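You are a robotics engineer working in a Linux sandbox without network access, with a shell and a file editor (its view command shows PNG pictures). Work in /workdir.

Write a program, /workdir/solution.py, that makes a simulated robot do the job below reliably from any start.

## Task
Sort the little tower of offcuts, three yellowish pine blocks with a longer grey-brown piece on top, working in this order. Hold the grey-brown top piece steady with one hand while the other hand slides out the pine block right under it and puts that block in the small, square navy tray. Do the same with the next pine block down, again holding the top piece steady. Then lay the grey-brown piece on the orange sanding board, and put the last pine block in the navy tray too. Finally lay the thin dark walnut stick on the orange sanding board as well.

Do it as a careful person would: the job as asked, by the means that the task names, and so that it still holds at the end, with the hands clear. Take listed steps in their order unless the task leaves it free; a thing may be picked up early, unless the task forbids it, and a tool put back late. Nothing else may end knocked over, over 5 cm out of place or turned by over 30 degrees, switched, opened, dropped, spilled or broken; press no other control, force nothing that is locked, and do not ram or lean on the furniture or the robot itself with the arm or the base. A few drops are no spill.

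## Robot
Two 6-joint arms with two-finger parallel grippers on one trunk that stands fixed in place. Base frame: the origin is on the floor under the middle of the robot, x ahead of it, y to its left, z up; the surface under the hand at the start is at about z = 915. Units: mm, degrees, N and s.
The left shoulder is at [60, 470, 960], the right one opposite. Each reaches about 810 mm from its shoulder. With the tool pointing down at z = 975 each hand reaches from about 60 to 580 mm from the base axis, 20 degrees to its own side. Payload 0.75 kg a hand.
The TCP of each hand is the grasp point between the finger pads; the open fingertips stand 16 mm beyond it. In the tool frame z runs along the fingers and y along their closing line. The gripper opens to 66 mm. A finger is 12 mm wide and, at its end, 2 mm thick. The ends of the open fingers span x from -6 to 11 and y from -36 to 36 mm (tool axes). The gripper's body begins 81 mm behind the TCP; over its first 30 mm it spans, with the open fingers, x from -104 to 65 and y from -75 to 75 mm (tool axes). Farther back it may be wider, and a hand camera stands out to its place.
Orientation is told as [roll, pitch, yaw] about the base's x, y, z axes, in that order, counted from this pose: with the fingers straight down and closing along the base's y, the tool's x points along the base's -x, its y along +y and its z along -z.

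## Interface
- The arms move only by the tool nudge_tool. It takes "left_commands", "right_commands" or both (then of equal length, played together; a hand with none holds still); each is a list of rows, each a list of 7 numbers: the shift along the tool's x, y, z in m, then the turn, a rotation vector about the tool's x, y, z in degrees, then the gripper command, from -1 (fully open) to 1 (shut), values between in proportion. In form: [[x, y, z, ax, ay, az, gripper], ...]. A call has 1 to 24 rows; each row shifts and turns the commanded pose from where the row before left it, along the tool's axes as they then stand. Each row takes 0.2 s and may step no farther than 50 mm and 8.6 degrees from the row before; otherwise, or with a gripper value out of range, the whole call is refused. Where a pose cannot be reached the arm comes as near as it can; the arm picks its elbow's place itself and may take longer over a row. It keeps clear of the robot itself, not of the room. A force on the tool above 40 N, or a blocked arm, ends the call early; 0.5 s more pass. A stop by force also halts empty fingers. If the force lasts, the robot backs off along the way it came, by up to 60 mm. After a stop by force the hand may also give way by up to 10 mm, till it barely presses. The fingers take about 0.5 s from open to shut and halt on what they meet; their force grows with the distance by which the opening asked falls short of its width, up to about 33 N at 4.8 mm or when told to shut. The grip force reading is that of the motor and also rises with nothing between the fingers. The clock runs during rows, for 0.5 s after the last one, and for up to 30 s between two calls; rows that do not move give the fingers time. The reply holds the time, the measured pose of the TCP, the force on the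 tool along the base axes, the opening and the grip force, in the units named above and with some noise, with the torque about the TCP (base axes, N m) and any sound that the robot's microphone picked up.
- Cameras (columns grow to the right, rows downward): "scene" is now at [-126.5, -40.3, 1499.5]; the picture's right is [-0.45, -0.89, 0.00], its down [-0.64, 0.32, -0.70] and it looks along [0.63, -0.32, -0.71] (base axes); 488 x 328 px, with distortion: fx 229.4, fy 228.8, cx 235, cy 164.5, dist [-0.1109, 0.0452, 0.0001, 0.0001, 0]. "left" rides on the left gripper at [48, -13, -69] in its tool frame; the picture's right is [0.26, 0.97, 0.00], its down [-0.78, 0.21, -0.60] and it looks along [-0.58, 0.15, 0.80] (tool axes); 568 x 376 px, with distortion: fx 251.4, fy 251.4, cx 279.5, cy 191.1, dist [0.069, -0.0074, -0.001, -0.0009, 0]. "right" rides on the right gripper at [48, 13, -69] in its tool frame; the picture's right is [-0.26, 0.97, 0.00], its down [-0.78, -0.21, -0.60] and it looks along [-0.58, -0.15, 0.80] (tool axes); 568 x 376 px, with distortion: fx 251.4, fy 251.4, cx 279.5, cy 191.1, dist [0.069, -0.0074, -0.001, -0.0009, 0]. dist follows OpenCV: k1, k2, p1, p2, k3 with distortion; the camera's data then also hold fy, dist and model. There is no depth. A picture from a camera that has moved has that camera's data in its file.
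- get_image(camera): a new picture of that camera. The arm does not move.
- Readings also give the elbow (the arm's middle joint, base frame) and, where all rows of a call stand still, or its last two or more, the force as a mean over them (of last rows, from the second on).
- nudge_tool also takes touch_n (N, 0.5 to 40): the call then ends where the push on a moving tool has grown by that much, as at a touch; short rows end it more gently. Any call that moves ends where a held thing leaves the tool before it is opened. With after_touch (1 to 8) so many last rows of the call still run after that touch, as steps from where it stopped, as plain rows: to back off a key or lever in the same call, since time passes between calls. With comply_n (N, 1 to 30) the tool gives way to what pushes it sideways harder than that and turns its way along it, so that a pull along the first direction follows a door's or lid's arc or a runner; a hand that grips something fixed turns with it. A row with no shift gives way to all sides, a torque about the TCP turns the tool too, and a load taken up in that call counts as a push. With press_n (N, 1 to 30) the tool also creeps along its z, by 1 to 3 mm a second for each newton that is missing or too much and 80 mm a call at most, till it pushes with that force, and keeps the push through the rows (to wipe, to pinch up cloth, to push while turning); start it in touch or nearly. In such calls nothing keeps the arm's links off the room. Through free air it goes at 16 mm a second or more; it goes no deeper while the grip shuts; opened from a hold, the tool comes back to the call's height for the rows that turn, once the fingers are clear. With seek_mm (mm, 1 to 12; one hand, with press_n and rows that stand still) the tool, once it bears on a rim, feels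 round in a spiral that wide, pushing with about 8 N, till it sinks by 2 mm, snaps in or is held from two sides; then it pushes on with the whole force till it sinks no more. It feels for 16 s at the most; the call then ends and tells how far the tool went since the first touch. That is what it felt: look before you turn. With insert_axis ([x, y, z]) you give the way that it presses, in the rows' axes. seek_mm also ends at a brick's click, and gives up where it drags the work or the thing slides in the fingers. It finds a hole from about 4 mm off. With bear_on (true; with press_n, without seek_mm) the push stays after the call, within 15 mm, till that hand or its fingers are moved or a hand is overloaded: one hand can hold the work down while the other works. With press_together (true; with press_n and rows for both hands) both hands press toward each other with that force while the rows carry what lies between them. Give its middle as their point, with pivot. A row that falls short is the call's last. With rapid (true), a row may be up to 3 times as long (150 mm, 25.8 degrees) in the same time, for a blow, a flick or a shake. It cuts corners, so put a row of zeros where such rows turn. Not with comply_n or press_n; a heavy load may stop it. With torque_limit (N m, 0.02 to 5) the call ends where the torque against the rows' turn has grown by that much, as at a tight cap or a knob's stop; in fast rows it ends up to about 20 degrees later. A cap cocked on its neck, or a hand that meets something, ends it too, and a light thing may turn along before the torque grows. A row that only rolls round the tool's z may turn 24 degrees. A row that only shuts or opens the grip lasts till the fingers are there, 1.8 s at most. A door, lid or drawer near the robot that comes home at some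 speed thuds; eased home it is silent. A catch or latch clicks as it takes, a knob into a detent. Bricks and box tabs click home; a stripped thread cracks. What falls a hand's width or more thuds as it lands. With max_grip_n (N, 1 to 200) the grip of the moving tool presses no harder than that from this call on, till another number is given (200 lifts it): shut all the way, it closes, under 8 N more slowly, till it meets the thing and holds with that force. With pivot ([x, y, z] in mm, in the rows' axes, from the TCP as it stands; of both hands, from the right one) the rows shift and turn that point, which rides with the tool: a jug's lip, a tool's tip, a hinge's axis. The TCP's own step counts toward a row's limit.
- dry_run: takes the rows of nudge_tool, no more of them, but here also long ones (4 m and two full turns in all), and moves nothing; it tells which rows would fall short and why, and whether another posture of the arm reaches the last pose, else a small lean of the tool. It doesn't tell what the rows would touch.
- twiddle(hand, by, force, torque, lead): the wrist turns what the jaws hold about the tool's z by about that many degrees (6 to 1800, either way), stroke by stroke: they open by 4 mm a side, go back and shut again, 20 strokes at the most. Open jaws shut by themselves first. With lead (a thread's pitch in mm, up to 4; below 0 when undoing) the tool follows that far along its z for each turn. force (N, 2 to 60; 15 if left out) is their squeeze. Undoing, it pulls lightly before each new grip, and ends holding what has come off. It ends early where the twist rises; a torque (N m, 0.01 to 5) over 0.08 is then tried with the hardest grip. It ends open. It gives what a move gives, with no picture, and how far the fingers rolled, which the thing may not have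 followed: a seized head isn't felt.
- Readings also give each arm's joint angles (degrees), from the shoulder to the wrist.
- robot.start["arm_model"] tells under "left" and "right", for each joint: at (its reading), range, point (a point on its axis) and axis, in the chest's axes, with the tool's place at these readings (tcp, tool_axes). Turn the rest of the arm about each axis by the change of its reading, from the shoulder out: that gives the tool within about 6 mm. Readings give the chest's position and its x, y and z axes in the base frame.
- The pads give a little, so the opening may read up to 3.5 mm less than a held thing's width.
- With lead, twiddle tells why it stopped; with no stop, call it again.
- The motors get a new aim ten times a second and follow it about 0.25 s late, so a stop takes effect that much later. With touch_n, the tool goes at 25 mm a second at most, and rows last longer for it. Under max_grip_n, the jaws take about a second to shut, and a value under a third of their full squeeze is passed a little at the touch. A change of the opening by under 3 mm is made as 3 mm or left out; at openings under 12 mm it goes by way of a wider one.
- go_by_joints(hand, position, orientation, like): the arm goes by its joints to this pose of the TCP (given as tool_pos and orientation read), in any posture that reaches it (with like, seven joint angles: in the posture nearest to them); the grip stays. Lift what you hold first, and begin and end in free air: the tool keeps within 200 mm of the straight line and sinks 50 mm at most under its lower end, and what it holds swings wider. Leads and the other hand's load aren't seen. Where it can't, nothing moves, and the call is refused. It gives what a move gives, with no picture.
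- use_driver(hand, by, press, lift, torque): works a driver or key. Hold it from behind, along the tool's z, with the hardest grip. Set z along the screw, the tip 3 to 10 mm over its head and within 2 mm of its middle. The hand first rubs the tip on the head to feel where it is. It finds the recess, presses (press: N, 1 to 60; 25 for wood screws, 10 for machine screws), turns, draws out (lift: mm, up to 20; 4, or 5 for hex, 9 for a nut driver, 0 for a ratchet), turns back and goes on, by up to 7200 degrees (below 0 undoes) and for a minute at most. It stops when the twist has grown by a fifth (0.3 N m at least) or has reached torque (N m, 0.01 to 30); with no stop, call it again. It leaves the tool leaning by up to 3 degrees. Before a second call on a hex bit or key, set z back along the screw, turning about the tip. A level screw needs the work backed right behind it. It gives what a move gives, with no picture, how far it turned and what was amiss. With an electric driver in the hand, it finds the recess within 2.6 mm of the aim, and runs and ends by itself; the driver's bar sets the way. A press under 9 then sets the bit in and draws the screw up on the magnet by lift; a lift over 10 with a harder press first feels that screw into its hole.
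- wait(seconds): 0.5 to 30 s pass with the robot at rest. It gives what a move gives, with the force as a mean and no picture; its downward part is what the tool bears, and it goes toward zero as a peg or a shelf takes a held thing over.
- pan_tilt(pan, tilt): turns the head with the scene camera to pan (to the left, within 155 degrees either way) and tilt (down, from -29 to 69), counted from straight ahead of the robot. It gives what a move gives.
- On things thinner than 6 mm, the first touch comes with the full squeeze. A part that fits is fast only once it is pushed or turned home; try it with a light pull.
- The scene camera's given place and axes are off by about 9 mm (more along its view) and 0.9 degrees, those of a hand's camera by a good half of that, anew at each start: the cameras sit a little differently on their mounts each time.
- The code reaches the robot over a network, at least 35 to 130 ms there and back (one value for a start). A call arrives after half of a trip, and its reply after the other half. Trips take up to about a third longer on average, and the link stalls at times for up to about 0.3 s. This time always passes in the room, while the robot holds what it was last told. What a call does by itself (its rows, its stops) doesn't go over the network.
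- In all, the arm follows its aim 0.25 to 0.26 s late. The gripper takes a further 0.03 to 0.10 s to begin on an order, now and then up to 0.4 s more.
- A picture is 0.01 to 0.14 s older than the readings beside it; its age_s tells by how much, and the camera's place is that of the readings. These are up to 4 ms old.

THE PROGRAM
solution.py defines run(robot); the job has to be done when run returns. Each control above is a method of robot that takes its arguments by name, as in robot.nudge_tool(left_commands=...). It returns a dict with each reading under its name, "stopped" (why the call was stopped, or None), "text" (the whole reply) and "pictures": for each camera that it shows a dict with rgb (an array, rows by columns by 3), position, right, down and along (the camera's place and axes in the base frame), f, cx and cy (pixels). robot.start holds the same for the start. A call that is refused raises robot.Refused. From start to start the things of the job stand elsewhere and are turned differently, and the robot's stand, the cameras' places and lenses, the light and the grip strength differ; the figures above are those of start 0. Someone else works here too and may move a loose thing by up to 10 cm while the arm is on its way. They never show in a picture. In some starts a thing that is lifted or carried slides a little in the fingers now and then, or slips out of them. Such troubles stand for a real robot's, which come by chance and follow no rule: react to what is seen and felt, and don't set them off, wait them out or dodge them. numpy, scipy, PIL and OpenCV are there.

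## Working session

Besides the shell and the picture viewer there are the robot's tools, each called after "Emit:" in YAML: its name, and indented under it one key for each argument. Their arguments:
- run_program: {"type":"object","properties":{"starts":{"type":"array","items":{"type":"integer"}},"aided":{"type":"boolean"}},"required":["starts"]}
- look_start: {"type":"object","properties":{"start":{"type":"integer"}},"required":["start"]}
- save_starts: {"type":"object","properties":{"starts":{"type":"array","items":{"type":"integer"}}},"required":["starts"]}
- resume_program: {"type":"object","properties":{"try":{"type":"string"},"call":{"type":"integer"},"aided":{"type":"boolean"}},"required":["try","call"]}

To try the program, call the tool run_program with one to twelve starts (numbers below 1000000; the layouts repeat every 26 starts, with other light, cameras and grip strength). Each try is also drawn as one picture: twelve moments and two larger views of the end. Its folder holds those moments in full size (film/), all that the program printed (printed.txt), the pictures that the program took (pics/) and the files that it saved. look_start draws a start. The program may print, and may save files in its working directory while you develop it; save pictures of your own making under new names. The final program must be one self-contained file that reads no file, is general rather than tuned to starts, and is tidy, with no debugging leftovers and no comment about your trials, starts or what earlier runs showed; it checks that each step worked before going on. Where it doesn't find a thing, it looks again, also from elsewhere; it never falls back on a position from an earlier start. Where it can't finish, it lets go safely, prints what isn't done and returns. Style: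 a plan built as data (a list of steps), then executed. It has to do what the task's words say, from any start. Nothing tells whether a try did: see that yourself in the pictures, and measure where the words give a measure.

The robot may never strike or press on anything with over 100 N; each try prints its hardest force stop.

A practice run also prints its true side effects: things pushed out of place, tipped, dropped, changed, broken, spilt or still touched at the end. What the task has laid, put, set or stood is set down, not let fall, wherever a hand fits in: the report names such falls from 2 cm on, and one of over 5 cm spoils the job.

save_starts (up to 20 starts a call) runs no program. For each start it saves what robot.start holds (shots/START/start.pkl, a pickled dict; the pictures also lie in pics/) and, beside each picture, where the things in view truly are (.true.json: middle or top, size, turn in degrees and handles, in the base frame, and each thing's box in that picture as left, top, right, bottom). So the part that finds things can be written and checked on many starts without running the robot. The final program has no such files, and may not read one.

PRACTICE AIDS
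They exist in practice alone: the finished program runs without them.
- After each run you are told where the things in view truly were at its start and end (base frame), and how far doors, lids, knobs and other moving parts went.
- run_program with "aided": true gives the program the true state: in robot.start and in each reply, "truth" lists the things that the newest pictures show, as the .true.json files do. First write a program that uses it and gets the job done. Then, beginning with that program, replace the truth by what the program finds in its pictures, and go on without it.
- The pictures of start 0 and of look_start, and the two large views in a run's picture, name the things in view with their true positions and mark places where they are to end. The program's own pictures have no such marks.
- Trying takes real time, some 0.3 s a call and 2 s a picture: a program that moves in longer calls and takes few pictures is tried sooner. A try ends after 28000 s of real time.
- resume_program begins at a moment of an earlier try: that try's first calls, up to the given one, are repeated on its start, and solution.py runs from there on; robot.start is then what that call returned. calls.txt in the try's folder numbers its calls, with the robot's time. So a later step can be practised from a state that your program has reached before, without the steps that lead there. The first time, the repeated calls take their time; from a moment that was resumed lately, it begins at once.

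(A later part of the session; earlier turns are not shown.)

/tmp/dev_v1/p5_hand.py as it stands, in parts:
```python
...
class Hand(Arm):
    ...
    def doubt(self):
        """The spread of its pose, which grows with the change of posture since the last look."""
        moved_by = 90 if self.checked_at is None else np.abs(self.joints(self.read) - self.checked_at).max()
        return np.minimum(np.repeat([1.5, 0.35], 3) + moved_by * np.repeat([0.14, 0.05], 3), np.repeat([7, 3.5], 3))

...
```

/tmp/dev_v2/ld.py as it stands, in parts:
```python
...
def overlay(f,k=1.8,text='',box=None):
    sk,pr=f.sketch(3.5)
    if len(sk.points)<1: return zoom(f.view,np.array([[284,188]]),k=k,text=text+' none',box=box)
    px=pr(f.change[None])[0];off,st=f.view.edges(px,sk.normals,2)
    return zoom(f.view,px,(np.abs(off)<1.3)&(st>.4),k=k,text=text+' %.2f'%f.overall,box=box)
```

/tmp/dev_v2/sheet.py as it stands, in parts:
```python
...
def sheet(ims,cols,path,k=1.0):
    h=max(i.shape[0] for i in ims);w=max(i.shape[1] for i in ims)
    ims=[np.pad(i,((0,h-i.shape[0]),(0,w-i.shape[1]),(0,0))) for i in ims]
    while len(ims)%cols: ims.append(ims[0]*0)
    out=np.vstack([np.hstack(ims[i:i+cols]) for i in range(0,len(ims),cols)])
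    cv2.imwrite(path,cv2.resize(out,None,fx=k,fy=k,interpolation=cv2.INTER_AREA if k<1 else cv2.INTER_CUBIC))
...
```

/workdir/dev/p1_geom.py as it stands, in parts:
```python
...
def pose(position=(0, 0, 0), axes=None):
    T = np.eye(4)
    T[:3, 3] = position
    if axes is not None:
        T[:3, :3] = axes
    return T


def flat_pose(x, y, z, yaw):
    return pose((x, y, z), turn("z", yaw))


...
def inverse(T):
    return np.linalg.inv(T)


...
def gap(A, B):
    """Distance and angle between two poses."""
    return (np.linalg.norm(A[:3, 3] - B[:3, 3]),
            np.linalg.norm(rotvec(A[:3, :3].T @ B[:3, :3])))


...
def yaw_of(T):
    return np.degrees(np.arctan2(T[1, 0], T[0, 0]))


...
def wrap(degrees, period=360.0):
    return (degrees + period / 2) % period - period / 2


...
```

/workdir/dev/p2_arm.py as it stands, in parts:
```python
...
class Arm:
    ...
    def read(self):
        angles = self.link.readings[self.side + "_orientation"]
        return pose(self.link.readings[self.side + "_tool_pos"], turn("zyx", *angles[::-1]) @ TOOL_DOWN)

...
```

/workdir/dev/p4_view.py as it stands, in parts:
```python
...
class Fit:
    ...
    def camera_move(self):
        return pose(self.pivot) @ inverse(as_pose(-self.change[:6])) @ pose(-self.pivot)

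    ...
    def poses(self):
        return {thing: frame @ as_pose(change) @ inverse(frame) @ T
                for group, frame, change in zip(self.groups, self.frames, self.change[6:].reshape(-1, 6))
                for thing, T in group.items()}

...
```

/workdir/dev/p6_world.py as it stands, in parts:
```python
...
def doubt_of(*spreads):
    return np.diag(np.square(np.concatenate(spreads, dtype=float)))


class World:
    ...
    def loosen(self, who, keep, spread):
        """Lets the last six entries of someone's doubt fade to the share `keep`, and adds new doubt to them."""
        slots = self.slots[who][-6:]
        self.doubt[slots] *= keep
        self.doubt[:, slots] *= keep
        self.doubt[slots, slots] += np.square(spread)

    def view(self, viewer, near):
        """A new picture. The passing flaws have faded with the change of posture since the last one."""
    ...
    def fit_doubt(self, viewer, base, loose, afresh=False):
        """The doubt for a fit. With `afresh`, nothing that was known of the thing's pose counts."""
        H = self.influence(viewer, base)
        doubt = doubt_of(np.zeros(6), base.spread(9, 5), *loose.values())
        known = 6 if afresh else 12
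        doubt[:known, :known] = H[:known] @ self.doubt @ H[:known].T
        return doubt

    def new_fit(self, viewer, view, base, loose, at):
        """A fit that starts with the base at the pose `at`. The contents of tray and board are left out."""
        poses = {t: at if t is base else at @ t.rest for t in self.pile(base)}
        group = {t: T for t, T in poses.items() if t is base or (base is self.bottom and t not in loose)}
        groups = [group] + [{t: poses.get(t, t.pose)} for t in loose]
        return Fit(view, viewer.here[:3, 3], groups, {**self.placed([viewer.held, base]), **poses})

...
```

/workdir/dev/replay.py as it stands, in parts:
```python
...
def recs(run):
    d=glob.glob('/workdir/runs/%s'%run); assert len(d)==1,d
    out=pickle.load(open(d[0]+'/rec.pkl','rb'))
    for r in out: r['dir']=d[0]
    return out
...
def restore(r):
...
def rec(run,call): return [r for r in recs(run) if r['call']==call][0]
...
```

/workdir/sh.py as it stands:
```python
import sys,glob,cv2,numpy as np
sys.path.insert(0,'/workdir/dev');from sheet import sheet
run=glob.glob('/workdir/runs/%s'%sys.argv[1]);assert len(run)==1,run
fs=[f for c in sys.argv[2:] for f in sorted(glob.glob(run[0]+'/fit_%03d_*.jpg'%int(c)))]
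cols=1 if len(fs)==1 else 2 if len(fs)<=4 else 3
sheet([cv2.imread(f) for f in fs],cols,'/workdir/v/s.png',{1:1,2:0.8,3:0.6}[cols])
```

View /workdir/v/s.png

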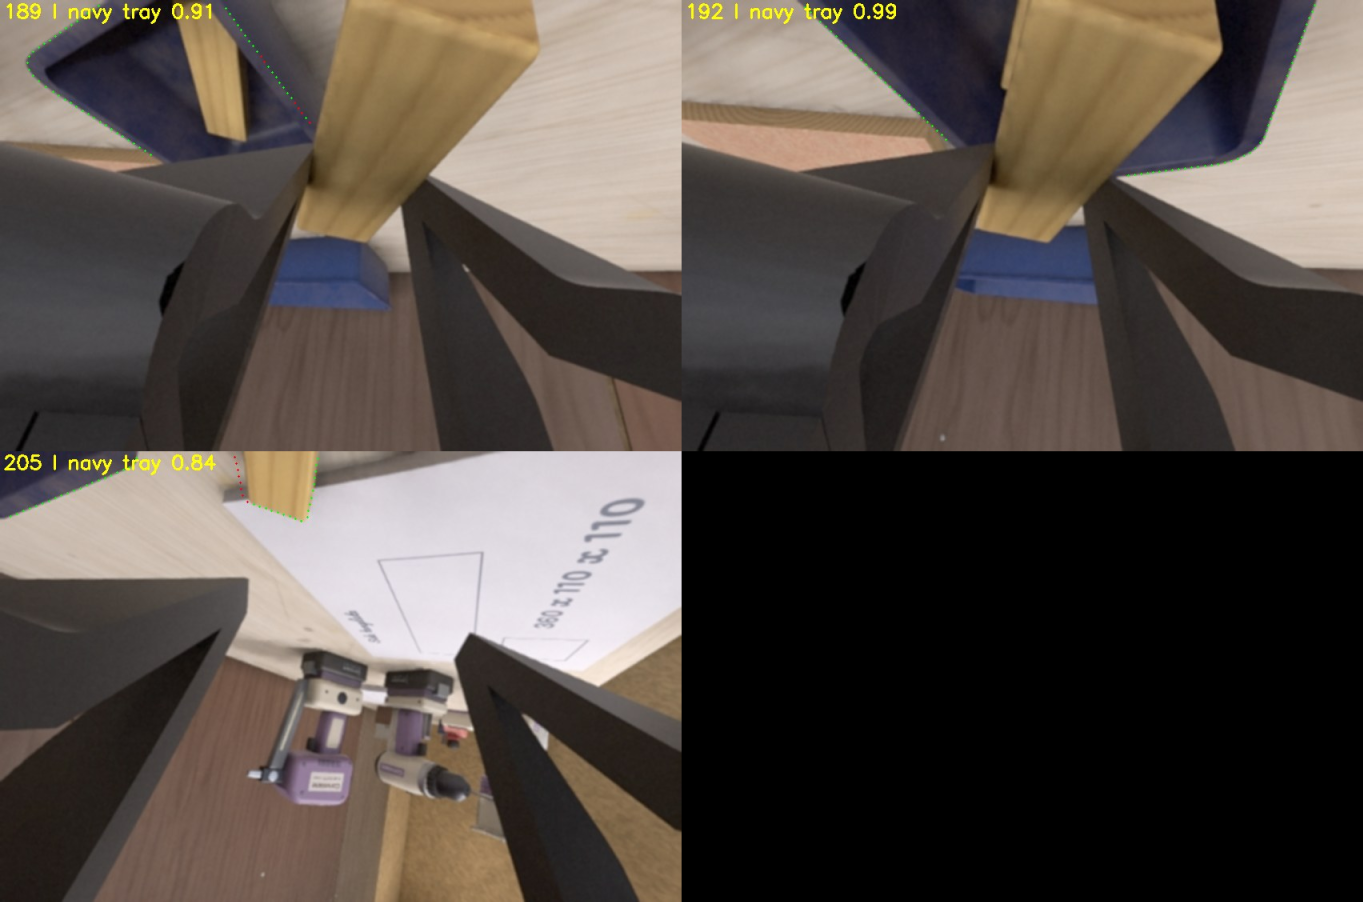

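```bash
cd /workdir; cat > /tmp/a.py <<'E'
exec(open('/workdir/dev/replay.py').read())
for d in sorted(glob.glob('/workdir/runs/01[5-9]_*')):
    run=os.path.basename(d); ys=[]
    for r in recs(run):
        T=r['state']['things']['navy tray'][0]
        if T is not None:
            y=round(yaw_of(T))
            if not ys or abs(wrap(y-ys[-1][1]))>20: ys.append((r['call'],y))
    if len(ys)>1: print(run,ys)
for c in (16,189,192):
    rs=[r for r in recs('019_start262') if r['thing']=='navy tray' and r['call']>=c]
    j,h,t,loose=restore(rs[0]); view=j.view(h,t.place); d=j.fit_doubt(h,t,{},afresh=True)
    fits=[j.new_fit(h,view,t,{},t.pose).run(j.fit_doubt(h,t,{}))]+[j.new_fit(h,view,t,{},t.pose@flat_pose(0,0,0,y)).run(d) for y in(0,90)]
    print(rs[0]['call'],t.place,round(yaw_of(t.pose)),[('%.2f/%.2f'%(f.overall,f.standing),f.poses[t][:2,3],round(yaw_of(f.poses[t]))) for f in fits])
E
python /tmp/a.py; grep "navy tray" runs/019_start262/log.txt | grep "look\|spot" | cut -c1-150 | head -12;  python sh.py 019_start274 22 26 33 37 40
```

```text
015_start119 [(10, 179), (22, 91)]
017_start2 [(10, -179), (97, -154), (102, -179)]
018_start3 [(10, 180), (191, -156)]
019_start262 [(10, -180), (192, -88), (205, 1)]
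019_start272 [(10, -17), (22, 74)]
16 [584.7  53.9 942.5] -180 [('0.81/0.90', array([578.6,  50.1]), -179), ('0.81/0.91', array([580.5,  53.5]), -179), ('0.83/0.79', array([594. ,  46.9]), -89)]
189 [584.   58.1 942.5] -179 [('0.60/0.66', array([584.4,  57.7]), -179), ('0.68/0.72', array([584.9,  57. ]), -179), ('0.91/1.09', array([579.4,  56.9]), -88)]
192 [579.2  56.8 942.5] -88 [('0.70/0.85', array([579.6,  55.6]), -89), ('0.90/1.19', array([595.8,  55.1]), -89), ('0.99/1.35', array([581.2,  57.8]), 1)]
[10 11s]   spot scene navy tray True [591.4  48.7 942.5] -180 ['0.93/1.05', '0.93/1.04', '0.93/1.04', '0.60/0.90']
[16 28s]  look l navy tray  n7 q0.81 s0.90 nav0.81/139 corr 4.4 0.3 | err 
[101 190s]  look l navy tray  n2 q0.85 s0.85 nav0.85/82 corr 0.5 0.2 | err 
[104 196s]  look l navy tray  n2 q0.99 s1.36 nav0.99/110 corr 1.3 0.2 | err 
[115 215s]  look l navy tray  n1 q0.95 s1.24 nav0.93/142 top0.99/61 corr 0.6 0.1 | err 
[189 332s]  look l navy tray  n4 q0.91 s1.09 nav0.91/88 corr 0.8 0.5 | err 
[192 339s]  look l navy tray  n6 q0.99 s1.35 nav0.99/108 corr 1.7 0.3 | err 
[205 368s]  look l navy tray  n7 q0.84 s1.08 nav0.99/33 mid0.71/39 corr 2.8 0.3 | err 
[208 374s]  look l navy tray  n1 q0.76 s0.92 nav1.00/9 mid0.71/45 corr 0.4 0.1 | err 
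[211 378s]  look l navy tray  n1 q0.84 s1.11 nav0.95/32 mid0.74/36 corr 0.6 0.1 | err 
[277 522s]  look l navy tray  n2 q0.89 s1.10 nav0.89/134 corr 0.9 0.3 | err 
[280 528s]  look l navy tray  n2 q0.98 s1.29 nav0.98/96 corr 1.3 0.3 | err 
```

View /workdir/v/s.png

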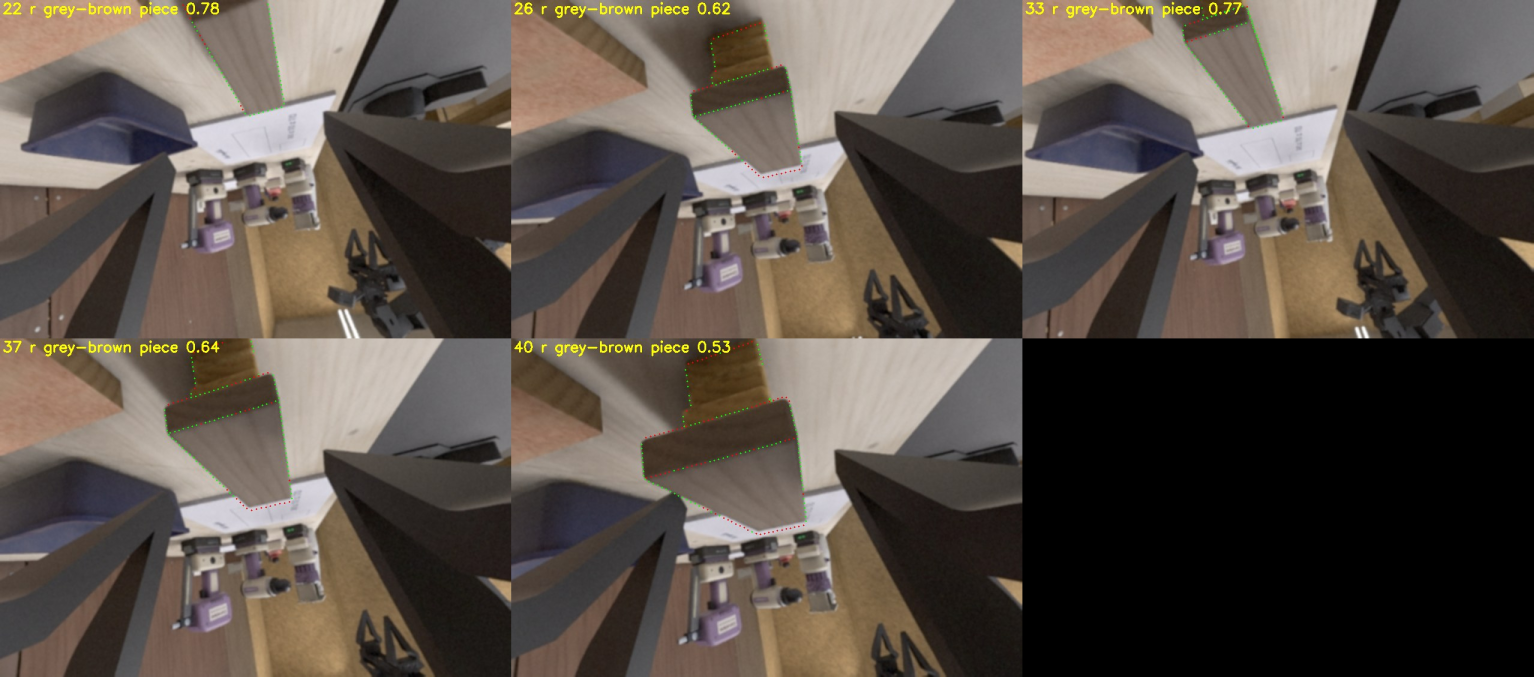

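```bash
cd /workdir; sed -n '1,60p' runs/019_start274/log.txt | grep -v "==\|choose" | cut -c1-150; cat > /tmp/a.py <<'E'
exec(open('/workdir/dev/replay.py').read())
ims=[]
for c in (22,26,33,37,40):
    j,h,t,loose=restore(rec('019_start274',c)); b=j.bottom
    view=j.view(h,b.place); d=j.fit_doubt(h,b,{})
    print(c,'tower',b.place,'flaws',h.flaws[:8],'sd',np.sqrt(np.diag(d)))
    for k,dd in (('asis',d),('wide',d+doubt_of([6,6,6,2,2,2],np.zeros(6))),('wider',d+doubt_of([12,12,12,4,4,4],np.zeros(6)))):
        f=j.new_fit(h,view,b,{},b.pose).run(dd); print('   ',k,'%.2f/%.2f'%(f.overall,f.standing),f.change)
    ims.append(overlay(f,k=2.4,box=(120,0,220,220)))
sheet([i[:,:,::-1] for i in ims],3,'/workdir/v/s.png',0.85)
E
python /tmp/a.py
```

```text
[1 0s]   calibrate  ('left', array([ 1.2, -4.5, -2.9]))
[5 4s]   calibrate  ('right', array([-0.5,  2.9,  2. ]))
[10 10s]   spot scene bottom pine block True [371.2 -42.4 921. ] -90 ['0.97/0.89', '0.97/0.89', '0.97/0.89', '0.43/0.29']
[10 10s]   spot scene navy tray True [557.   30.2 942.5] -82 ['0.93/0.97', '0.93/0.97', '0.64/0.87', '0.64/0.87']
[10 10s]   spot scene sanding board True [ 516.7 -185.6  924. ] -85 ['0.98/0.86', '0.97/0.86', '0.97/0.87', '0.97/0.87']
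[10 10s]   spot scene walnut stick True [ 315.  -306.3  920. ] -165 ['0.95/1.18', '0.95/1.17', '0.94/1.17', '0.80/0.47']
[10 10s]   survey   
[13 23s]  look l bottom pine block  n1 q0.91 s1.08 bot0.99/33 mid0.99/5 top0.98/7 gre0.87/127 corr 2.1 0.1 | err 
[16 27s]  look l navy tray  n7 q0.85 s0.94 nav0.85/129 corr 5.1 0.4 | err 
[22 43s]  look r grey-brown piece  n1 q0.78 s0.95 bot0.00/0 mid0.00/0 top0.00/0 gre0.78/85 corr 18.9 3.3 | err 
[26 49s]  look r grey-brown piece  n3 q0.62 s0.75 bot0.34/26 mid0.57/5 top0.58/4 gre0.67/141 corr 2.9 0.5 | err 
[26 49s] TROUBLE in close_in right grey-brown piece    : the grey-brown piece has moved
[33 60s]  look r grey-brown piece  n1 q0.77 s0.91 bot0.48/22 mid0.28/3 top0.60/13 gre0.86/121 corr 2.8 0.7 | err 
[37 66s]  look r grey-brown piece  n3 q0.64 s0.79 bot0.50/20 mid0.87/4 top0.74/4 gre0.65/166 corr 2.2 0.1 | err 
[40 70s]  look r grey-brown piece  n3 q0.53 s0.63 bot0.42/35 mid0.78/5 top0.78/8 gre0.54/200 corr 0.8 0.1 | err 
[40 70s]   close_in right grey-brown piece    off [-1.2  0.5 -0.4] [0.  0.3 0.1]
[41 74s]   clasp right grey-brown piece w 38.9 hand [370.6 -74.6 978.8] h90.3 d50.1 r0.5
[45 78s]    held grey-brown piece ['0.76', '0.77', '0.45'] moved [ 0.1  0.3 -1.3] [ 0.1 -1.3 -0.3] w 38.9
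[45 78s]  look r bottom pine block  n4 q0.81 s0.88 bot0.86/33 mid0.69/5 top0.25/2 corr 0.7 0.1 | err 
[53 87s]    held grey-brown piece ['0.75', '0.42', '0.45'] moved [-0.1  0.1 -0.1] [ 0.2 -0.1 -0.1] w 38.9
[53 87s]  look r bottom pine block  n4 q0.85 s0.93 bot0.90/35 mid0.86/5 top0.00/2 corr 0.1 0.1 | err 
[59 94s]    held grey-brown piece ['0.73', '0.30', '0.45'] moved [-0.   0.   0.2] [-0.1  0.1 -0. ] w 38.9
[59 94s]  look r bottom pine block  n4 q0.79 s0.85 bot0.83/32 mid0.75/5 top0.37/3 corr 0.3 0.0 | err 
[64 104s]  look l top pine block  n1 q0.79 s0.93 bot0.00/0 mid1.00/2 gre0.75/54 top0.84/33 corr 6.0 0.5 | err 
[69 110s]    held grey-brown piece ['0.77', '0.77', '0.46'] moved [-4.1  0.2 -1. ] [-0.1 -0.6 -0.2] w 38.9
[69 110s]  look r bottom pine block  n5 q0.61 s0.65 bot0.92/26 mid0.00/0 top0.00/13 corr 0.1 0.0 | err 
[72 114s]    held grey-brown piece ['0.78', '0.77', '0.45'] moved [-0.1  0.2 -0.1] [ 0.  -0.1 -0.1] w 38.9
[72 114s]  look r bottom pine block  n5 q0.69 s0.74 bot0.91/30 mid1.00/1 top0.00/10 corr 0.2 0.0 | err 
[76 121s]  look l top pine block  n1 q0.84 s0.90 bot0.92/32 mid0.76/11 gre0.74/61 top0.97/33 corr 3.5 0.4 | err 
[82 128s]  look l top pine block  n1 q0.78 s0.83 bot0.92/38 mid0.92/14 gre0.60/75 top0.90/47 corr 0.8 0.1 | err 
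[90 137s]  look l top pine block  n1 q0.86 s0.93 bot0.93/37 mid0.94/14 gre0.81/74 top0.86/48 corr 0.4 0.1 | err 
[98 146s]  look l top pine block  n1 q0.85 s0.92 bot0.93/37 mid0.96/14 gre0.74/73 top0.93/47 corr 0.2 0.1 | err 
[98 146s]   close_in left top pine block     off [-0.5 -0.5  0.6] [ 0.2  1.  -1.3]
[99 147s]   clasp left top pine block w 28.9 hand [370.5  19.7 954.2] h-90.9 d25.0 r-1.2
[106 158s]  look l top pine block  n1 q0.92 s1.02 bot0.86/28 mid0.94/4 gre0.92/44 top0.96/39 corr 0.5 0.1 | err 
[107 158s]  look l top pine block  n1 q0.91 s1.01 bot0.84/27 mid0.86/5 gre0.90/44 top0.97/40 corr 0.1 0.0 | err 
[111 165s]  look l top pine block  n1 q0.87 s0.95 bot0.97/14 mid0.96/4 gre0.91/61 top0.79/57 corr 2.6 0.4 | err 
[116 170s]  look l top pine block  n1 q0.79 s0.85 bot0.94/33 mid0.99/4 gre0.70/74 top0.79/73 corr 0.7 0.0 | err 
[119 173s]  look l top pine block  n1 q0.84 s0.91 bot0.92/35 mid0.99/5 gre0.81/74 top0.83/88 corr 0.6 0.2 | err 
[119 173s]   close_in left top pine block     off [-0.7 -0.   1.3] [ 0.1 -0.4  0.7]
[120 174s]   clasp left top pine block w 28.9 hand [368.1  25.8 962.4] h-87.6 d50.1 r0.4
[123 180s]    held top pine block ['0.91'] moved [0.3 0.1 0.4] [-0.5  0.1  0.1] w 28.9
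[123 180s]  look l bottom pine block  n3 q0.70 s0.77 bot0.00/0 mid0.00/0 gre0.70/33 corr 1.2 0.1 | err 
[127 186s]   touch_down   above goal [ 1.3 -1.3  0.4] beyond 5.0
22 tower [368.4 -54.4 921. ] flaws [0. 0. 0. 0. 0. 0. 0. 0.] sd [8.1 8.1 8.7 2.  2.5 2.6 4.8 5.7 0.  0.  0.  1.1]
    asis 0.78/0.95 [ 3.   5.7 17.7  3.  -1.3 -0.7  0.2  0.2 -0.   0.   0.   0.2]
    wide 0.93/1.11 [ 4.1 -2.2 16.   5.2 -1.5 -0.7 -2.3  1.7 -0.   0.   0.   0.3]
    wider 0.93/1.12 [ 2.5 -3.6 15.9  5.3 -1.9 -0.8 -0.9  0.6 -0.   0.   0.   0.1]
26 tower [368.6 -54.6 921. ] flaws [-0.2 -0.8 -1.   2.  -0.6 -0.5  0.  -0. ] sd [3.4 3.2 1.6 0.5 1.2 0.9 3.1 3.6 0.  0.  0.  0.8]
    asis 0.38/0.48 [-0.1  0.8 -1.2  0.1  0.2 -0.2 -0.6  0.3  0.   0.   0.  -0. ]
    wide 0.84/1.00 [ -0.  -12.6  -2.4   2.2   0.5  -0.3  -0.4   0.2   0.    0.    0.    0. ]
    wider 0.84/1.01 [ -0.2 -12.9  -2.4   2.2   0.5  -0.3  -0.1   0.    0.    0.    0.    0. ]
33 tower [369.6 -41.5 921. ] flaws [-0.3 -0.5 -1.   2.6 -0.7 -0.8  0.2 -0.1] sd [3.2 3.1 1.2 0.5 0.5 0.8 3.1 3.3 0.  0.  0.  0.8]
    asis 0.77/0.91 [1.  1.5 1.9 0.6 0.1 0.3 0.3 1.  0.  0.  0.  0.2]
    wide 0.78/0.95 [ 0.3  1.8  2.9  0.4  0.6 -0.  -0.   0.   0.   0.   0.  -0. ]
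    wider 0.78/0.95 [ 0.3  1.8  3.   0.4  0.6 -0.1  0.   0.   0.   0.   0.  -0. ]
37 tower [370.6 -41.8 921. ] flaws [-0.5 -0.3 -1.   3.4 -0.8 -1.6  0.6 -0.3] sd [3.3 3.2 1.3 0.4 0.5 0.8 3.  3.2 0.  0.  0.  0.8]
    asis 0.65/0.79 [ 0.7 -1.  -1.4  0.1  0.   0.1 -0.3  0.4  0.   0.   0.   0.1]
    wide 0.87/1.00 [ 0.1 -2.4 -1.5  1.7 -0.1 -0.1 -0.   0.   0.   0.   0.   0. ]
    wider 0.87/1.00 [ 0.1 -2.4 -1.5  1.7 -0.1 -0.1 -0.   0.   0.   0.   0.   0. ]
40 tower [371.  -41.4 921. ] flaws [-0.6 -0.2 -0.9  3.7 -0.8 -2.   0.7 -0.3] sd [3.2 3.1 0.9 0.4 0.4 0.7 3.  3.2 0.  0.  0.  0.7]
    asis 0.54/0.63 [ 0.3 -0.5 -0.6  0.1 -0.1  0.  -0.2  0.2  0.   0.   0.   0. ]
    wide 0.79/0.89 [ 0.2 -1.1 -0.2  1.6 -0.3 -0.2 -0.   0.   0.   0.   0.   0. ]
    wider 0.79/0.89 [ 0.1 -1.1 -0.2  1.6 -0.3 -0.2 -0.   0.   0.   0.   0.   0. ]
```

View /workdir/v/s.png

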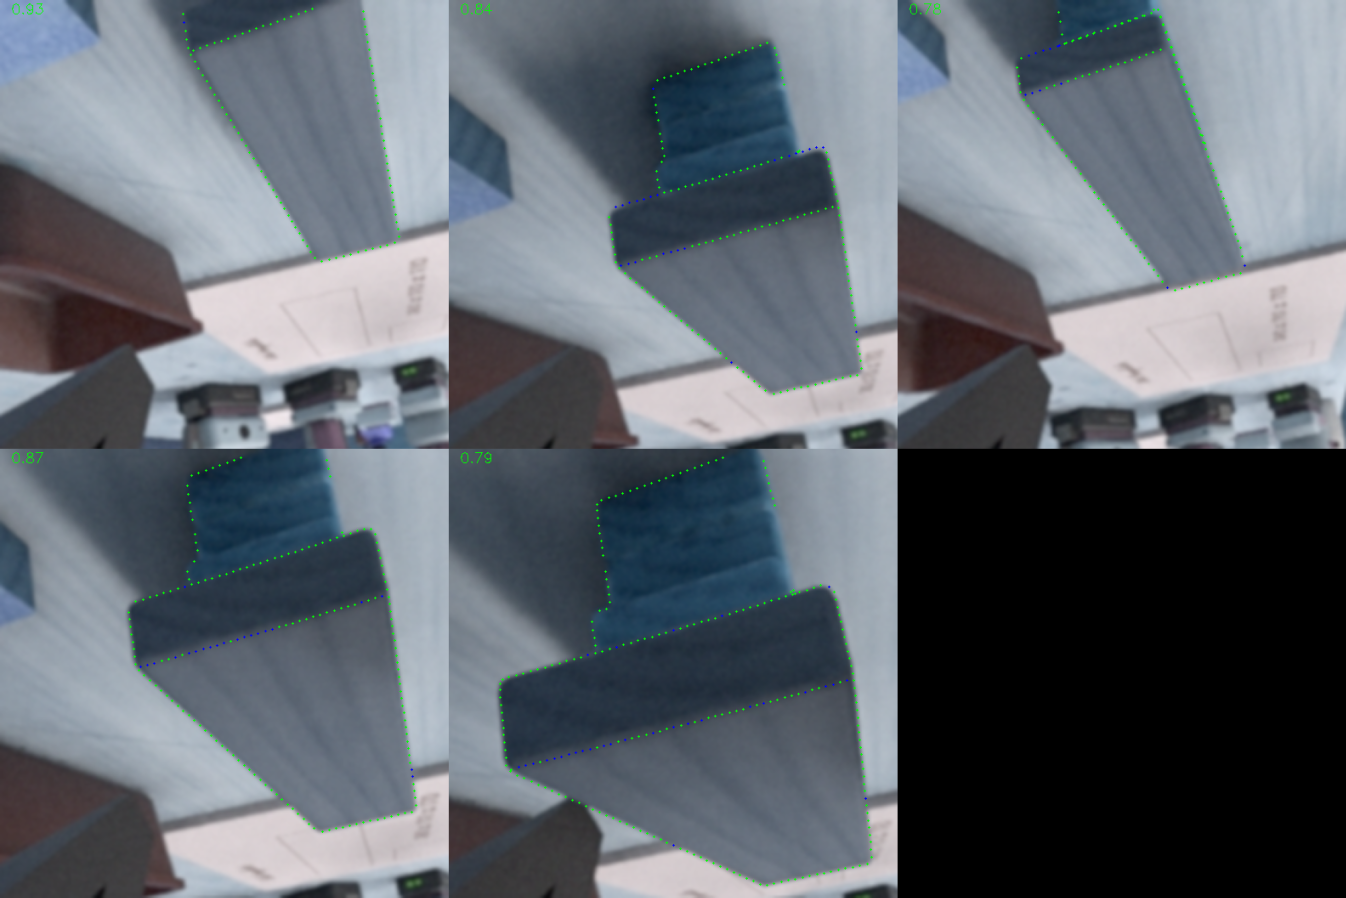

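```bash
cd /workdir; cat > /tmp/shake.py <<'E'
exec(open('/workdir/dev/replay.py').read())
rows=[]
for d in sorted(glob.glob('/workdir/runs/01[69]_*'))[int(sys.argv[1])::2]:
    run=os.path.basename(d); Q={}
    for l in open(d+'/log.txt'):
        if '  look ' in l: Q[int(l[1:].split()[0])]=float(l.split(' q')[1].split()[0])
    for r in recs(run):
        if 'near' in r or Q.get(r['call'],0)>0.86: continue
        j,h,t,loose=restore(r); b=t.host or t
        view=j.view(h,b.place); j.loosen(b,1,(0.2,0.2,0,0,0,0.1))
        e=j.new_fit(h,view,b,loose,b.pose).run(j.fit_doubt(h,b,loose))
        s=j.slots[h]; j.doubt[s,s]+=(0.7*h.SPREAD)**2
        f=j.new_fit(h,view,b,loose,b.pose).run(j.fit_doubt(h,b,loose))
        rel=lambda x:inverse(x.camera_move@h.here)@x.poses[b]
        rows.append(dict(run=run,call=r['call'],thing=t.name,side=h.side,e=(e.overall,e.standing),f=(f.overall,f.standing),n=sum(f.shown.values()),d=gap(inverse(rel(e)),inverse(rel(f))),one=f.one_sided))
    pickle.dump(rows,open('/tmp/sh%s.pkl'%sys.argv[1],'wb'))
E
export OMP_NUM_THREADS=1 OPENBLAS_NUM_THREADS=1
(timeout 570 python /tmp/shake.py 0 & timeout 570 python /tmp/shake.py 1; wait); python - <<'E'
import pickle,numpy as np
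R=pickle.load(open('/tmp/sh0.pkl','rb'))+pickle.load(open('/tmp/sh1.pkl','rb'))
g=np.array([r['f'][1]-r['e'][1] for r in R]); print(len(R),len({r['run'] for r in R}),np.percentile(g,[5,25,50,75,90,95,99]).round(2))
for r in sorted(R,key=lambda r:r['e'][1]-r['f'][1])[:32]: print(r['run'],r['call'],r['side'][0],r['thing'][:6],'%.2f/%.2f -> %.2f/%.2f'%(*r['e'],*r['f']),'n',r['n'],'d %.1f %.1f'%r['d'],r['one'])
E
```

```text
333 20 [-0.01  0.    0.01  0.01  0.04  0.08  0.22]
019_start262 205 l navy t 0.27/0.32 -> 0.82/1.01 n 71 d 14.2 1.0 False
019_start274 26 r grey-b 0.38/0.48 -> 0.70/0.79 n 180 d 12.1 1.4 False
016_start201 100 l navy t 0.69/0.45 -> 0.70/0.73 n 61 d 13.4 0.9 False
019_start274 40 r grey-b 0.53/0.63 -> 0.78/0.86 n 247 d 0.7 1.3 False
019_start267 243 r sandin 0.75/0.87 -> 0.92/1.09 n 50 d 15.9 1.9 False
019_start262 101 l navy t 0.85/0.85 -> 0.90/1.05 n 80 d 9.8 0.8 False
019_start262 231 l middle 0.10/0.10 -> 0.35/0.29 n 178 d 13.3 3.8 False
019_start274 37 r grey-b 0.64/0.79 -> 0.83/0.96 n 189 d 0.8 1.3 False
019_start267 193 l bottom 0.76/0.81 -> 0.91/0.96 n 44 d 1.2 0.6 False
019_start274 64 l top pi 0.79/0.93 -> 0.91/1.07 n 90 d 5.5 0.4 False
019_start274 22 r grey-b 0.78/0.95 -> 0.91/1.08 n 98 d 11.2 2.0 False
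016_start201 186 l navy t 0.84/0.69 -> 0.78/0.81 n 62 d 10.8 0.8 False
016_start202 180 r bottom 0.77/0.80 -> 0.86/0.91 n 56 d 1.3 1.7 False
019_start274 123 l bottom 0.70/0.77 -> 0.78/0.86 n 33 d 2.4 0.2 False
019_start270 22 r grey-b 0.82/0.97 -> 0.91/1.07 n 142 d 1.7 1.4 False
016_start202 48 l top pi 0.81/0.90 -> 0.89/0.99 n 166 d 0.1 0.2 False
019_start262 211 l navy t 0.84/1.11 -> 0.91/1.19 n 69 d 8.1 0.1 False
019_start262 208 l navy t 0.76/0.92 -> 0.81/0.99 n 54 d 2.0 0.4 False
019_start274 76 l top pi 0.84/0.90 -> 0.89/0.97 n 148 d 0.7 0.5 False
019_start272 170 l middle 0.86/0.88 -> 0.89/0.95 n 205 d 1.4 0.5 False
019_start272 225 r sandin 0.74/0.59 -> 0.80/0.65 n 159 d 4.5 0.4 False
016_start206 97 l navy t 0.82/0.81 -> 0.88/0.86 n 114 d 2.8 0.4 False
019_start265 147 l middle 0.84/0.91 -> 0.85/0.96 n 177 d 0.7 0.3 False
016_start200 27 r grey-b 0.78/0.92 -> 0.82/0.97 n 194 d 0.5 0.7 False
019_start271 16 l navy t 0.83/0.86 -> 0.85/0.90 n 144 d 0.7 0.2 False
019_start272 174 l bottom 0.83/0.87 -> 0.86/0.92 n 42 d 2.6 0.7 False
019_start271 45 l top pi 0.80/0.90 -> 0.84/0.95 n 156 d 0.3 1.1 False
019_start274 204 l middle 0.84/0.88 -> 0.85/0.93 n 196 d 0.9 0.3 False
019_start273 26 r grey-b 0.83/0.96 -> 0.87/1.00 n 179 d 0.3 0.5 False
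016_start200 81 l top pi 0.83/0.92 -> 0.85/0.96 n 122 d 1.2 0.3 False
019_start267 266 l bottom 0.86/1.03 -> 0.89/1.07 n 101 d 1.1 0.4 False
019_start262 68 l top pi 0.81/0.86 -> 0.82/0.90 n 177 d 0.4 0.2 False
```

```bash
cd /workdir; ls; cat build.sh; wc -l dev/p*.py; cat dev/ed.py
```

```text
build.sh
dev
pics
runs
sh.py
shots
solution.py
start0
v
#!/bin/bash
cd /workdir; cat dev/p[0-9]*_*.py > solution.py
[ "$1" = final ] || cat dev/debug.py >> solution.py
if [ "$1" = faults ]; then (echo "FAULT_TABLE = '''"; cat dev/fault_table.txt; echo "'''"; cat dev/faults.py) >> solution.py; fi
python -c "import ast;ast.parse(open('/workdir/solution.py').read())" && wc -l solution.py
  101 dev/p1_geom.py
  220 dev/p2_arm.py
  159 dev/p3_shapes.py
  347 dev/p4_view.py
  193 dev/p5_hand.py
  237 dev/p6_world.py
  137 dev/p7_plan.py
  232 dev/p8_job.py
  248 dev/p9_steps.py
 1874 total
def sub(f,a,b):
    f='/workdir/dev/'+{'1':'p1_geom','2':'p2_arm','3':'p3_shapes','4':'p4_view','5':'p5_hand','6':'p6_world','7':'p7_plan','8':'p8_job','9':'p9_steps','d':'debug'}[str(f)]+'.py'
    s=open(f).read(); assert s.count(a)==1,(f,a,s.count(a)); open(f,'w').write(s.replace(a,b))
```

```bash
cd /workdir; cat dev/p6.py
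```

```text
cat: dev/p6.py: No such file or directory
```

```bash
cd /workdir; cat dev/p8.py
```

```text
cat: dev/p8.py: No such file or directory
```

```bash
cd /workdir; cat dev/p6_world.py
```

```text
# ------------------------------------------------------------ what lies where

WORK_MIDDLE, WORK_RADIUS = np.array([480.0, -80.0, BENCH]), 430
GOOD_FIT, FAIR_FIT = 0.58, 0.5


def doubt_of(*spreads):
    return np.diag(np.square(np.concatenate(spreads, dtype=float)))


class World:
    """The hands, the head and the things of the job, kept up to date from the pictures by a Kalman filter.

    Its `doubt` covers the flaws of each viewer, and the pose of each thing that lies on the bench.
    """

    def __init__(self, robot):
        self.link = Link(robot)
        self.left, self.right, self.head = Hand(self.link, "left"), Hand(self.link, "right"), Head(self.link)
        self.viewers = [self.left, self.right, self.head]
        self.top = Thing("top pine block", "pine", (100, 30, 18))
        self.middle = Thing("middle pine block", "pine", (85, 30, 15))
        self.bottom = Thing("bottom pine block", "pine", (85, 30, 12))
        self.grey = Thing("grey-brown piece", "grey", (130, 40, 12))
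        self.stick = Thing("walnut stick", "walnut", (110, 12, 10), end_colour="sawn walnut")
        self.board = Thing("sanding board", "orange", (215, 160, 18))
        self.tray = Thing("navy tray", "navy", (137, 127, 55), TrayShape())
        self.things = [self.bottom, self.middle, self.top, self.grey, self.tray, self.board, self.stick]
        self.lost = []
        height = self.bottom.size[2] / 2
        for thing in (self.middle, self.top, self.grey):
            thing.host, thing.rest = self.bottom, pose((0, 0, height + thing.size[2] / 2))
            height += thing.size[2]
        self.seats = {thing: thing.rest for thing in (self.middle, self.top, self.grey)}
        self.doubt = doubt_of(*[viewer.SPREAD for viewer in self.viewers], np.zeros(6 * len(self.things)))
        ends = np.cumsum([len(viewer.SPREAD) for viewer in self.viewers] + [6] * len(self.things))
        self.slots = dict(zip(self.viewers + self.things, np.split(np.arange(len(self.doubt)), ends)))

    def other(self, hand):
        return self.right if hand is self.left else self.left

    def pile(self, thing):
        """A thing and all that stand together with it, from the lowest up."""
        base = thing.host or thing
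        return [base] + sorted((t for t in self.things if t.host is base), key=lambda t: t.rest[2, 3])

    def placed(self, but=()):
        return {t: t.pose for t in self.things if t not in but and (t.host or t).rest is not None}

    def floor_under(self, thing, place):
        """The height of what a thing would come to lie on, if it were let down at this place."""
        under = [t for t in self.placed([thing]) if not t.holder and t.covers(place)]
        tops = [t.place[2] + TrayShape.FLOOR if t is self.tray else t.top for t in under]
        return max([BENCH] + [top for top in tops if top < place[2] + 3])

    def overlaps(self, thing, T):
        """Whether a thing at T would be where another piece is known to be."""
        core = apply(T, np.mgrid[-0.4:0.4:9j, -0.4:0.4:3j, -0.15:0.15:2j].reshape(3, -1).T * thing.size)
        return any(t.shape.clearance(apply(inverse(at), core)).min() < -1
                   for t, at in self.placed([self.tray, *self.pile(thing)]).items() if not t.holder)

    def loosen(self, who, keep, spread):
        """Lets the last six entries of someone's doubt fade to the share `keep`, and adds new doubt to them."""
        slots = self.slots[who][-6:]
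        self.doubt[slots] *= keep
        self.doubt[:, slots] *= keep
        self.doubt[slots, slots] += np.square(spread)

    def view(self, viewer, near):
        """A new picture. The passing flaws have faded with the change of posture since the last one."""
        change = np.inf if viewer.last_posture is None else np.abs(viewer.posture - viewer.last_posture).max()
        keep, viewer.last_posture = 0.9 * np.exp(-change / 30), viewer.posture
        viewer.flaws[-6:] *= keep
        self.loosen(viewer, keep, viewer.SPREAD[-6:] * np.sqrt(1 - keep ** 2))
        view = viewer.view().balance(near, [(t.shape, T) for t, T in self.placed().items()], viewer.tints)
        if viewer.held:
            self.look_at_held(viewer, view)
        return view

    def influence(self, viewer, base):
        """How the entries of the doubt bear on a fit's change of camera and thing."""
        H = np.zeros((12, len(self.doubt)))
        H[:6, self.slots[viewer]] = viewer.sensitivity()
        H[np.arange(6, 12), self.slots[base]] = 1
        return H

    def fit_doubt(self, viewer, base, loose, afresh=False):
        """The doubt for a fit. With `afresh`, nothing that was known of the thing's pose counts."""
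        H = self.influence(viewer, base)
        doubt = doubt_of(np.zeros(6), base.spread(9, 5), *loose.values())
        known = 6 if afresh else 12
        doubt[:known, :known] = H[:known] @ self.doubt @ H[:known].T
        return doubt

    def new_fit(self, viewer, view, base, loose, at):
        """A fit that starts with the base at the pose `at`. The contents of tray and board are left out."""
        poses = {t: at if t is base else at @ t.rest for t in self.pile(base)}
        group = {t: T for t, T in poses.items() if t is base or (base is self.bottom and t not in loose)}
        groups = [group] + [{t: poses.get(t, t.pose)} for t in loose]
        return Fit(view, viewer.here[:3, 3], groups, {**self.placed([viewer.held, base]), **poses})

    def seek(self, viewer, view, base, loose, near, radius):
        """Fits for the likely places of a base within `radius` of `near`."""
        yaw = -90 if base.rest is None else yaw_of(base.pose)
        level = near[2] if base.fallen else BENCH + base.size[2] / 2
        layout = self.new_fit(viewer, view, base, loose, flat_pose(0, 0, level, 0)).groups[0]
        places = search(view, layout, self.placed([viewer.held, *self.pile(base)]), near, radius)
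        places = [flat_pose(*at[:2, 3], level, yaw + wrap(yaw_of(at) - yaw, 180)) for at in places]
        doubt = self.fit_doubt(viewer, base, loose, afresh=True)
        places = [at for at in places if not self.overlaps(base, at)][:4]
        return [self.new_fit(viewer, view, base, loose, at).run(doubt) for at in places]

    def convinces(self, fit, base):
        """Whether a fit is enough by itself to tell where a thing is."""
        return fit.overall > GOOD_FIT and not fit.one_sided and not self.overlaps(base, fit.poses[base])

    def absorb(self, viewer, fit, loose, afresh):
        """Takes in what a fit has shown."""
        base = next(iter(fit.groups[0]))
        if afresh:
            self.loosen(base, 0, base.spread(60, 20))
            if not fit.polish(self.fit_doubt(viewer, base, loose)).overall:
                return
        H, true, poses = self.influence(viewer, base), fit.camera_move @ viewer.here, fit.poses
        expected = H @ self.doubt @ H.T
        gain = self.doubt @ H.T @ np.linalg.pinv(expected, 1e-10, hermitian=True)
        self.doubt -= gain @ (expected - fit.doubt_left[:12, :12]) @ gain.T
        self.doubt = (self.doubt + self.doubt.T) / 2
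        change = gain @ fit.change[:12]
        for other in self.viewers:
            other.flaws += change[self.slots[other]]
        for other in self.placed([base]):
            if not other.host and not other.holder:
                other.rest = other.rest @ as_pose(change[self.slots[other]])
        viewer.believe(true)
        base.put_at(poses[base])
        for thing in loose:
            if fit.quality[thing] > 0.5 and fit.shown[thing] > 15:
                if thing.holder:
                    thing.holder.take(thing, poses[thing])
                else:
                    thing.put_at(poses[thing], thing.host)

    def spot(self, viewer, view, thing, near, radius):
        """Searches a view for a thing; one that has fallen may lie on something else, and on its side."""
        found = []
        for _ in range(1 + thing.fallen):
            places = [near]
            if thing.fallen:
                floors = {BENCH, round(self.board.top), round(self.floor_under(thing, near))}
                places = [np.r_[near[:2], floor + thing.size[2] / 2] for floor in floors]
            fits = [fit for place in places for fit in self.seek(viewer, view, thing, {}, place, radius)]
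            found += [(fit.overall * fit.merit, fit, thing.size[2]) for fit in fits
                      if self.convinces(fit, thing) and fit.standing > 0.8 and fit.merit > 0.3]
            if thing.fallen:
                thing.roll_over()
        if found:
            _, fit, height = max(found, key=lambda entry: entry[0])
            if height != thing.size[2]:
                thing.roll_over()
            self.absorb(viewer, fit, {}, afresh=True)
        return bool(found)

    def survey(self, things, viewers, near=WORK_MIDDLE, radius=WORK_RADIUS):
        """Searches for things with one viewer after another; returns those that none of them shows."""
        missing = list(things)
        for viewer in viewers:
            view = self.view(viewer, near)
            for thing in list(missing):
                before = viewer.here
                if self.spot(viewer, view, thing, near, radius):
                    view = view.displaced(viewer.here @ inverse(before))
                    missing.remove(thing)
            if not missing:
                break
        return missing

    def glimpse(self, hand, thing, loose=None, trust=0.15):
        """Corrects the hand's pose and the place of a thing's pile from a new picture; returns the fit or None.

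        `loose` gives the spreads of those things that may have moved by themselves.
        `trust` is how much better another place has to fit than the one where the pile is thought to be.
        """
        base, loose = thing.host or thing, loose or {}
        view = self.view(hand, base.place)
        self.loosen(base, 1, (0.2, 0.2, 0, 0, 0, 0.1))
        expected = self.new_fit(hand, view, base, loose, base.pose).run(self.fit_doubt(hand, base, loose))
        fits = [expected]
        if expected.overall < 0.75 or expected.standing < 0.7 or not trust:
            fits += self.seek(hand, view, base, loose, base.place, 150)
            doubt = self.fit_doubt(hand, base, loose, afresh=True)
            fits += [self.new_fit(hand, view, base, loose, base.pose @ flat_pose(0, 0, 0, yaw)).run(doubt)
                     for yaw in ((0, 90) if base is self.tray else (0,))]
        fits = [fit for fit in fits if self.convinces(fit, base) or (fit is expected and fit.overall > FAIR_FIT)]
        if not fits:
            return None
        best = max(fits, key=lambda fit: fit.standing + (trust + 0.02) * (fit is expected)
                   - trust * gap(fit.poses[base], base.pose)[1] / 150)
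        self.absorb(hand, best, loose, afresh=best is not expected)
        return best

    def look(self, hand, thing, loose=None, trust=0.15):
        fit = self.glimpse(hand, thing, loose, trust)
        if not fit:
            self.lost.append(thing.host or thing)
            raise Trouble(f"the {hand.side} camera does not show the {thing.name} where it should be")
        return fit

    def look_at_held(self, hand, view):
        """Sees how the held thing lies in the fingers now."""
        held, fingers = hand.held, view.blockers[:-1]
        view.blockers, fits = fingers, []
        for spread in ((2, 0.7, 1.5, 1, 2, 1), (6, 0.7, 4, 1, 6, 1), (12, 0.7, 7, 1, 14, 1)):
            fits.append(Fit(view, held.place, [{held: held.pose}], {}).run(doubt_of(np.zeros(6), spread)))
            if fits[-1].overall > 0.85:
                break
        best = max(fits, key=lambda fit: fit.standing + 0.1 * (fit is fits[0]))
        if best.overall > 0.68:
            held.rest = inverse(hand.here) @ best.poses[held]
        view.blockers = fingers + [(held.shape, held.pose)]

    def clearance(self, hand, T, opening, skip=()):
        """How near the hand at T would come to anything; the fingertips may go down to the bench."""
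        fingers, body = (apply(T, points) for points in hand_skin(hand.side, round(opening)))
        least = body[:, 2].min() - BENCH
        for thing in self.things:
            if thing not in skip and np.linalg.norm(thing.place - T[:3, 3]) < 300:
                back = inverse(thing.pose)
                reaching_in = thing is self.tray and thing.shape.within(apply(back, T[:3, 3])) > 0
                room = thing.shape.room if reaching_in else thing.shape.clearance
                least = min(least, room(apply(back, fingers)).min(), thing.shape.clearance(apply(back, body)).min())
        other = self.other(hand)
        if np.linalg.norm(other.here[:3, 3] - T[:3, 3]) < 350:
            both = apply(inverse(other.here), np.vstack([fingers[::3], body]))
            least = min(least, min(shape.clearance(both).min() for shape, _ in other.solids()) - 10)
        return least
```

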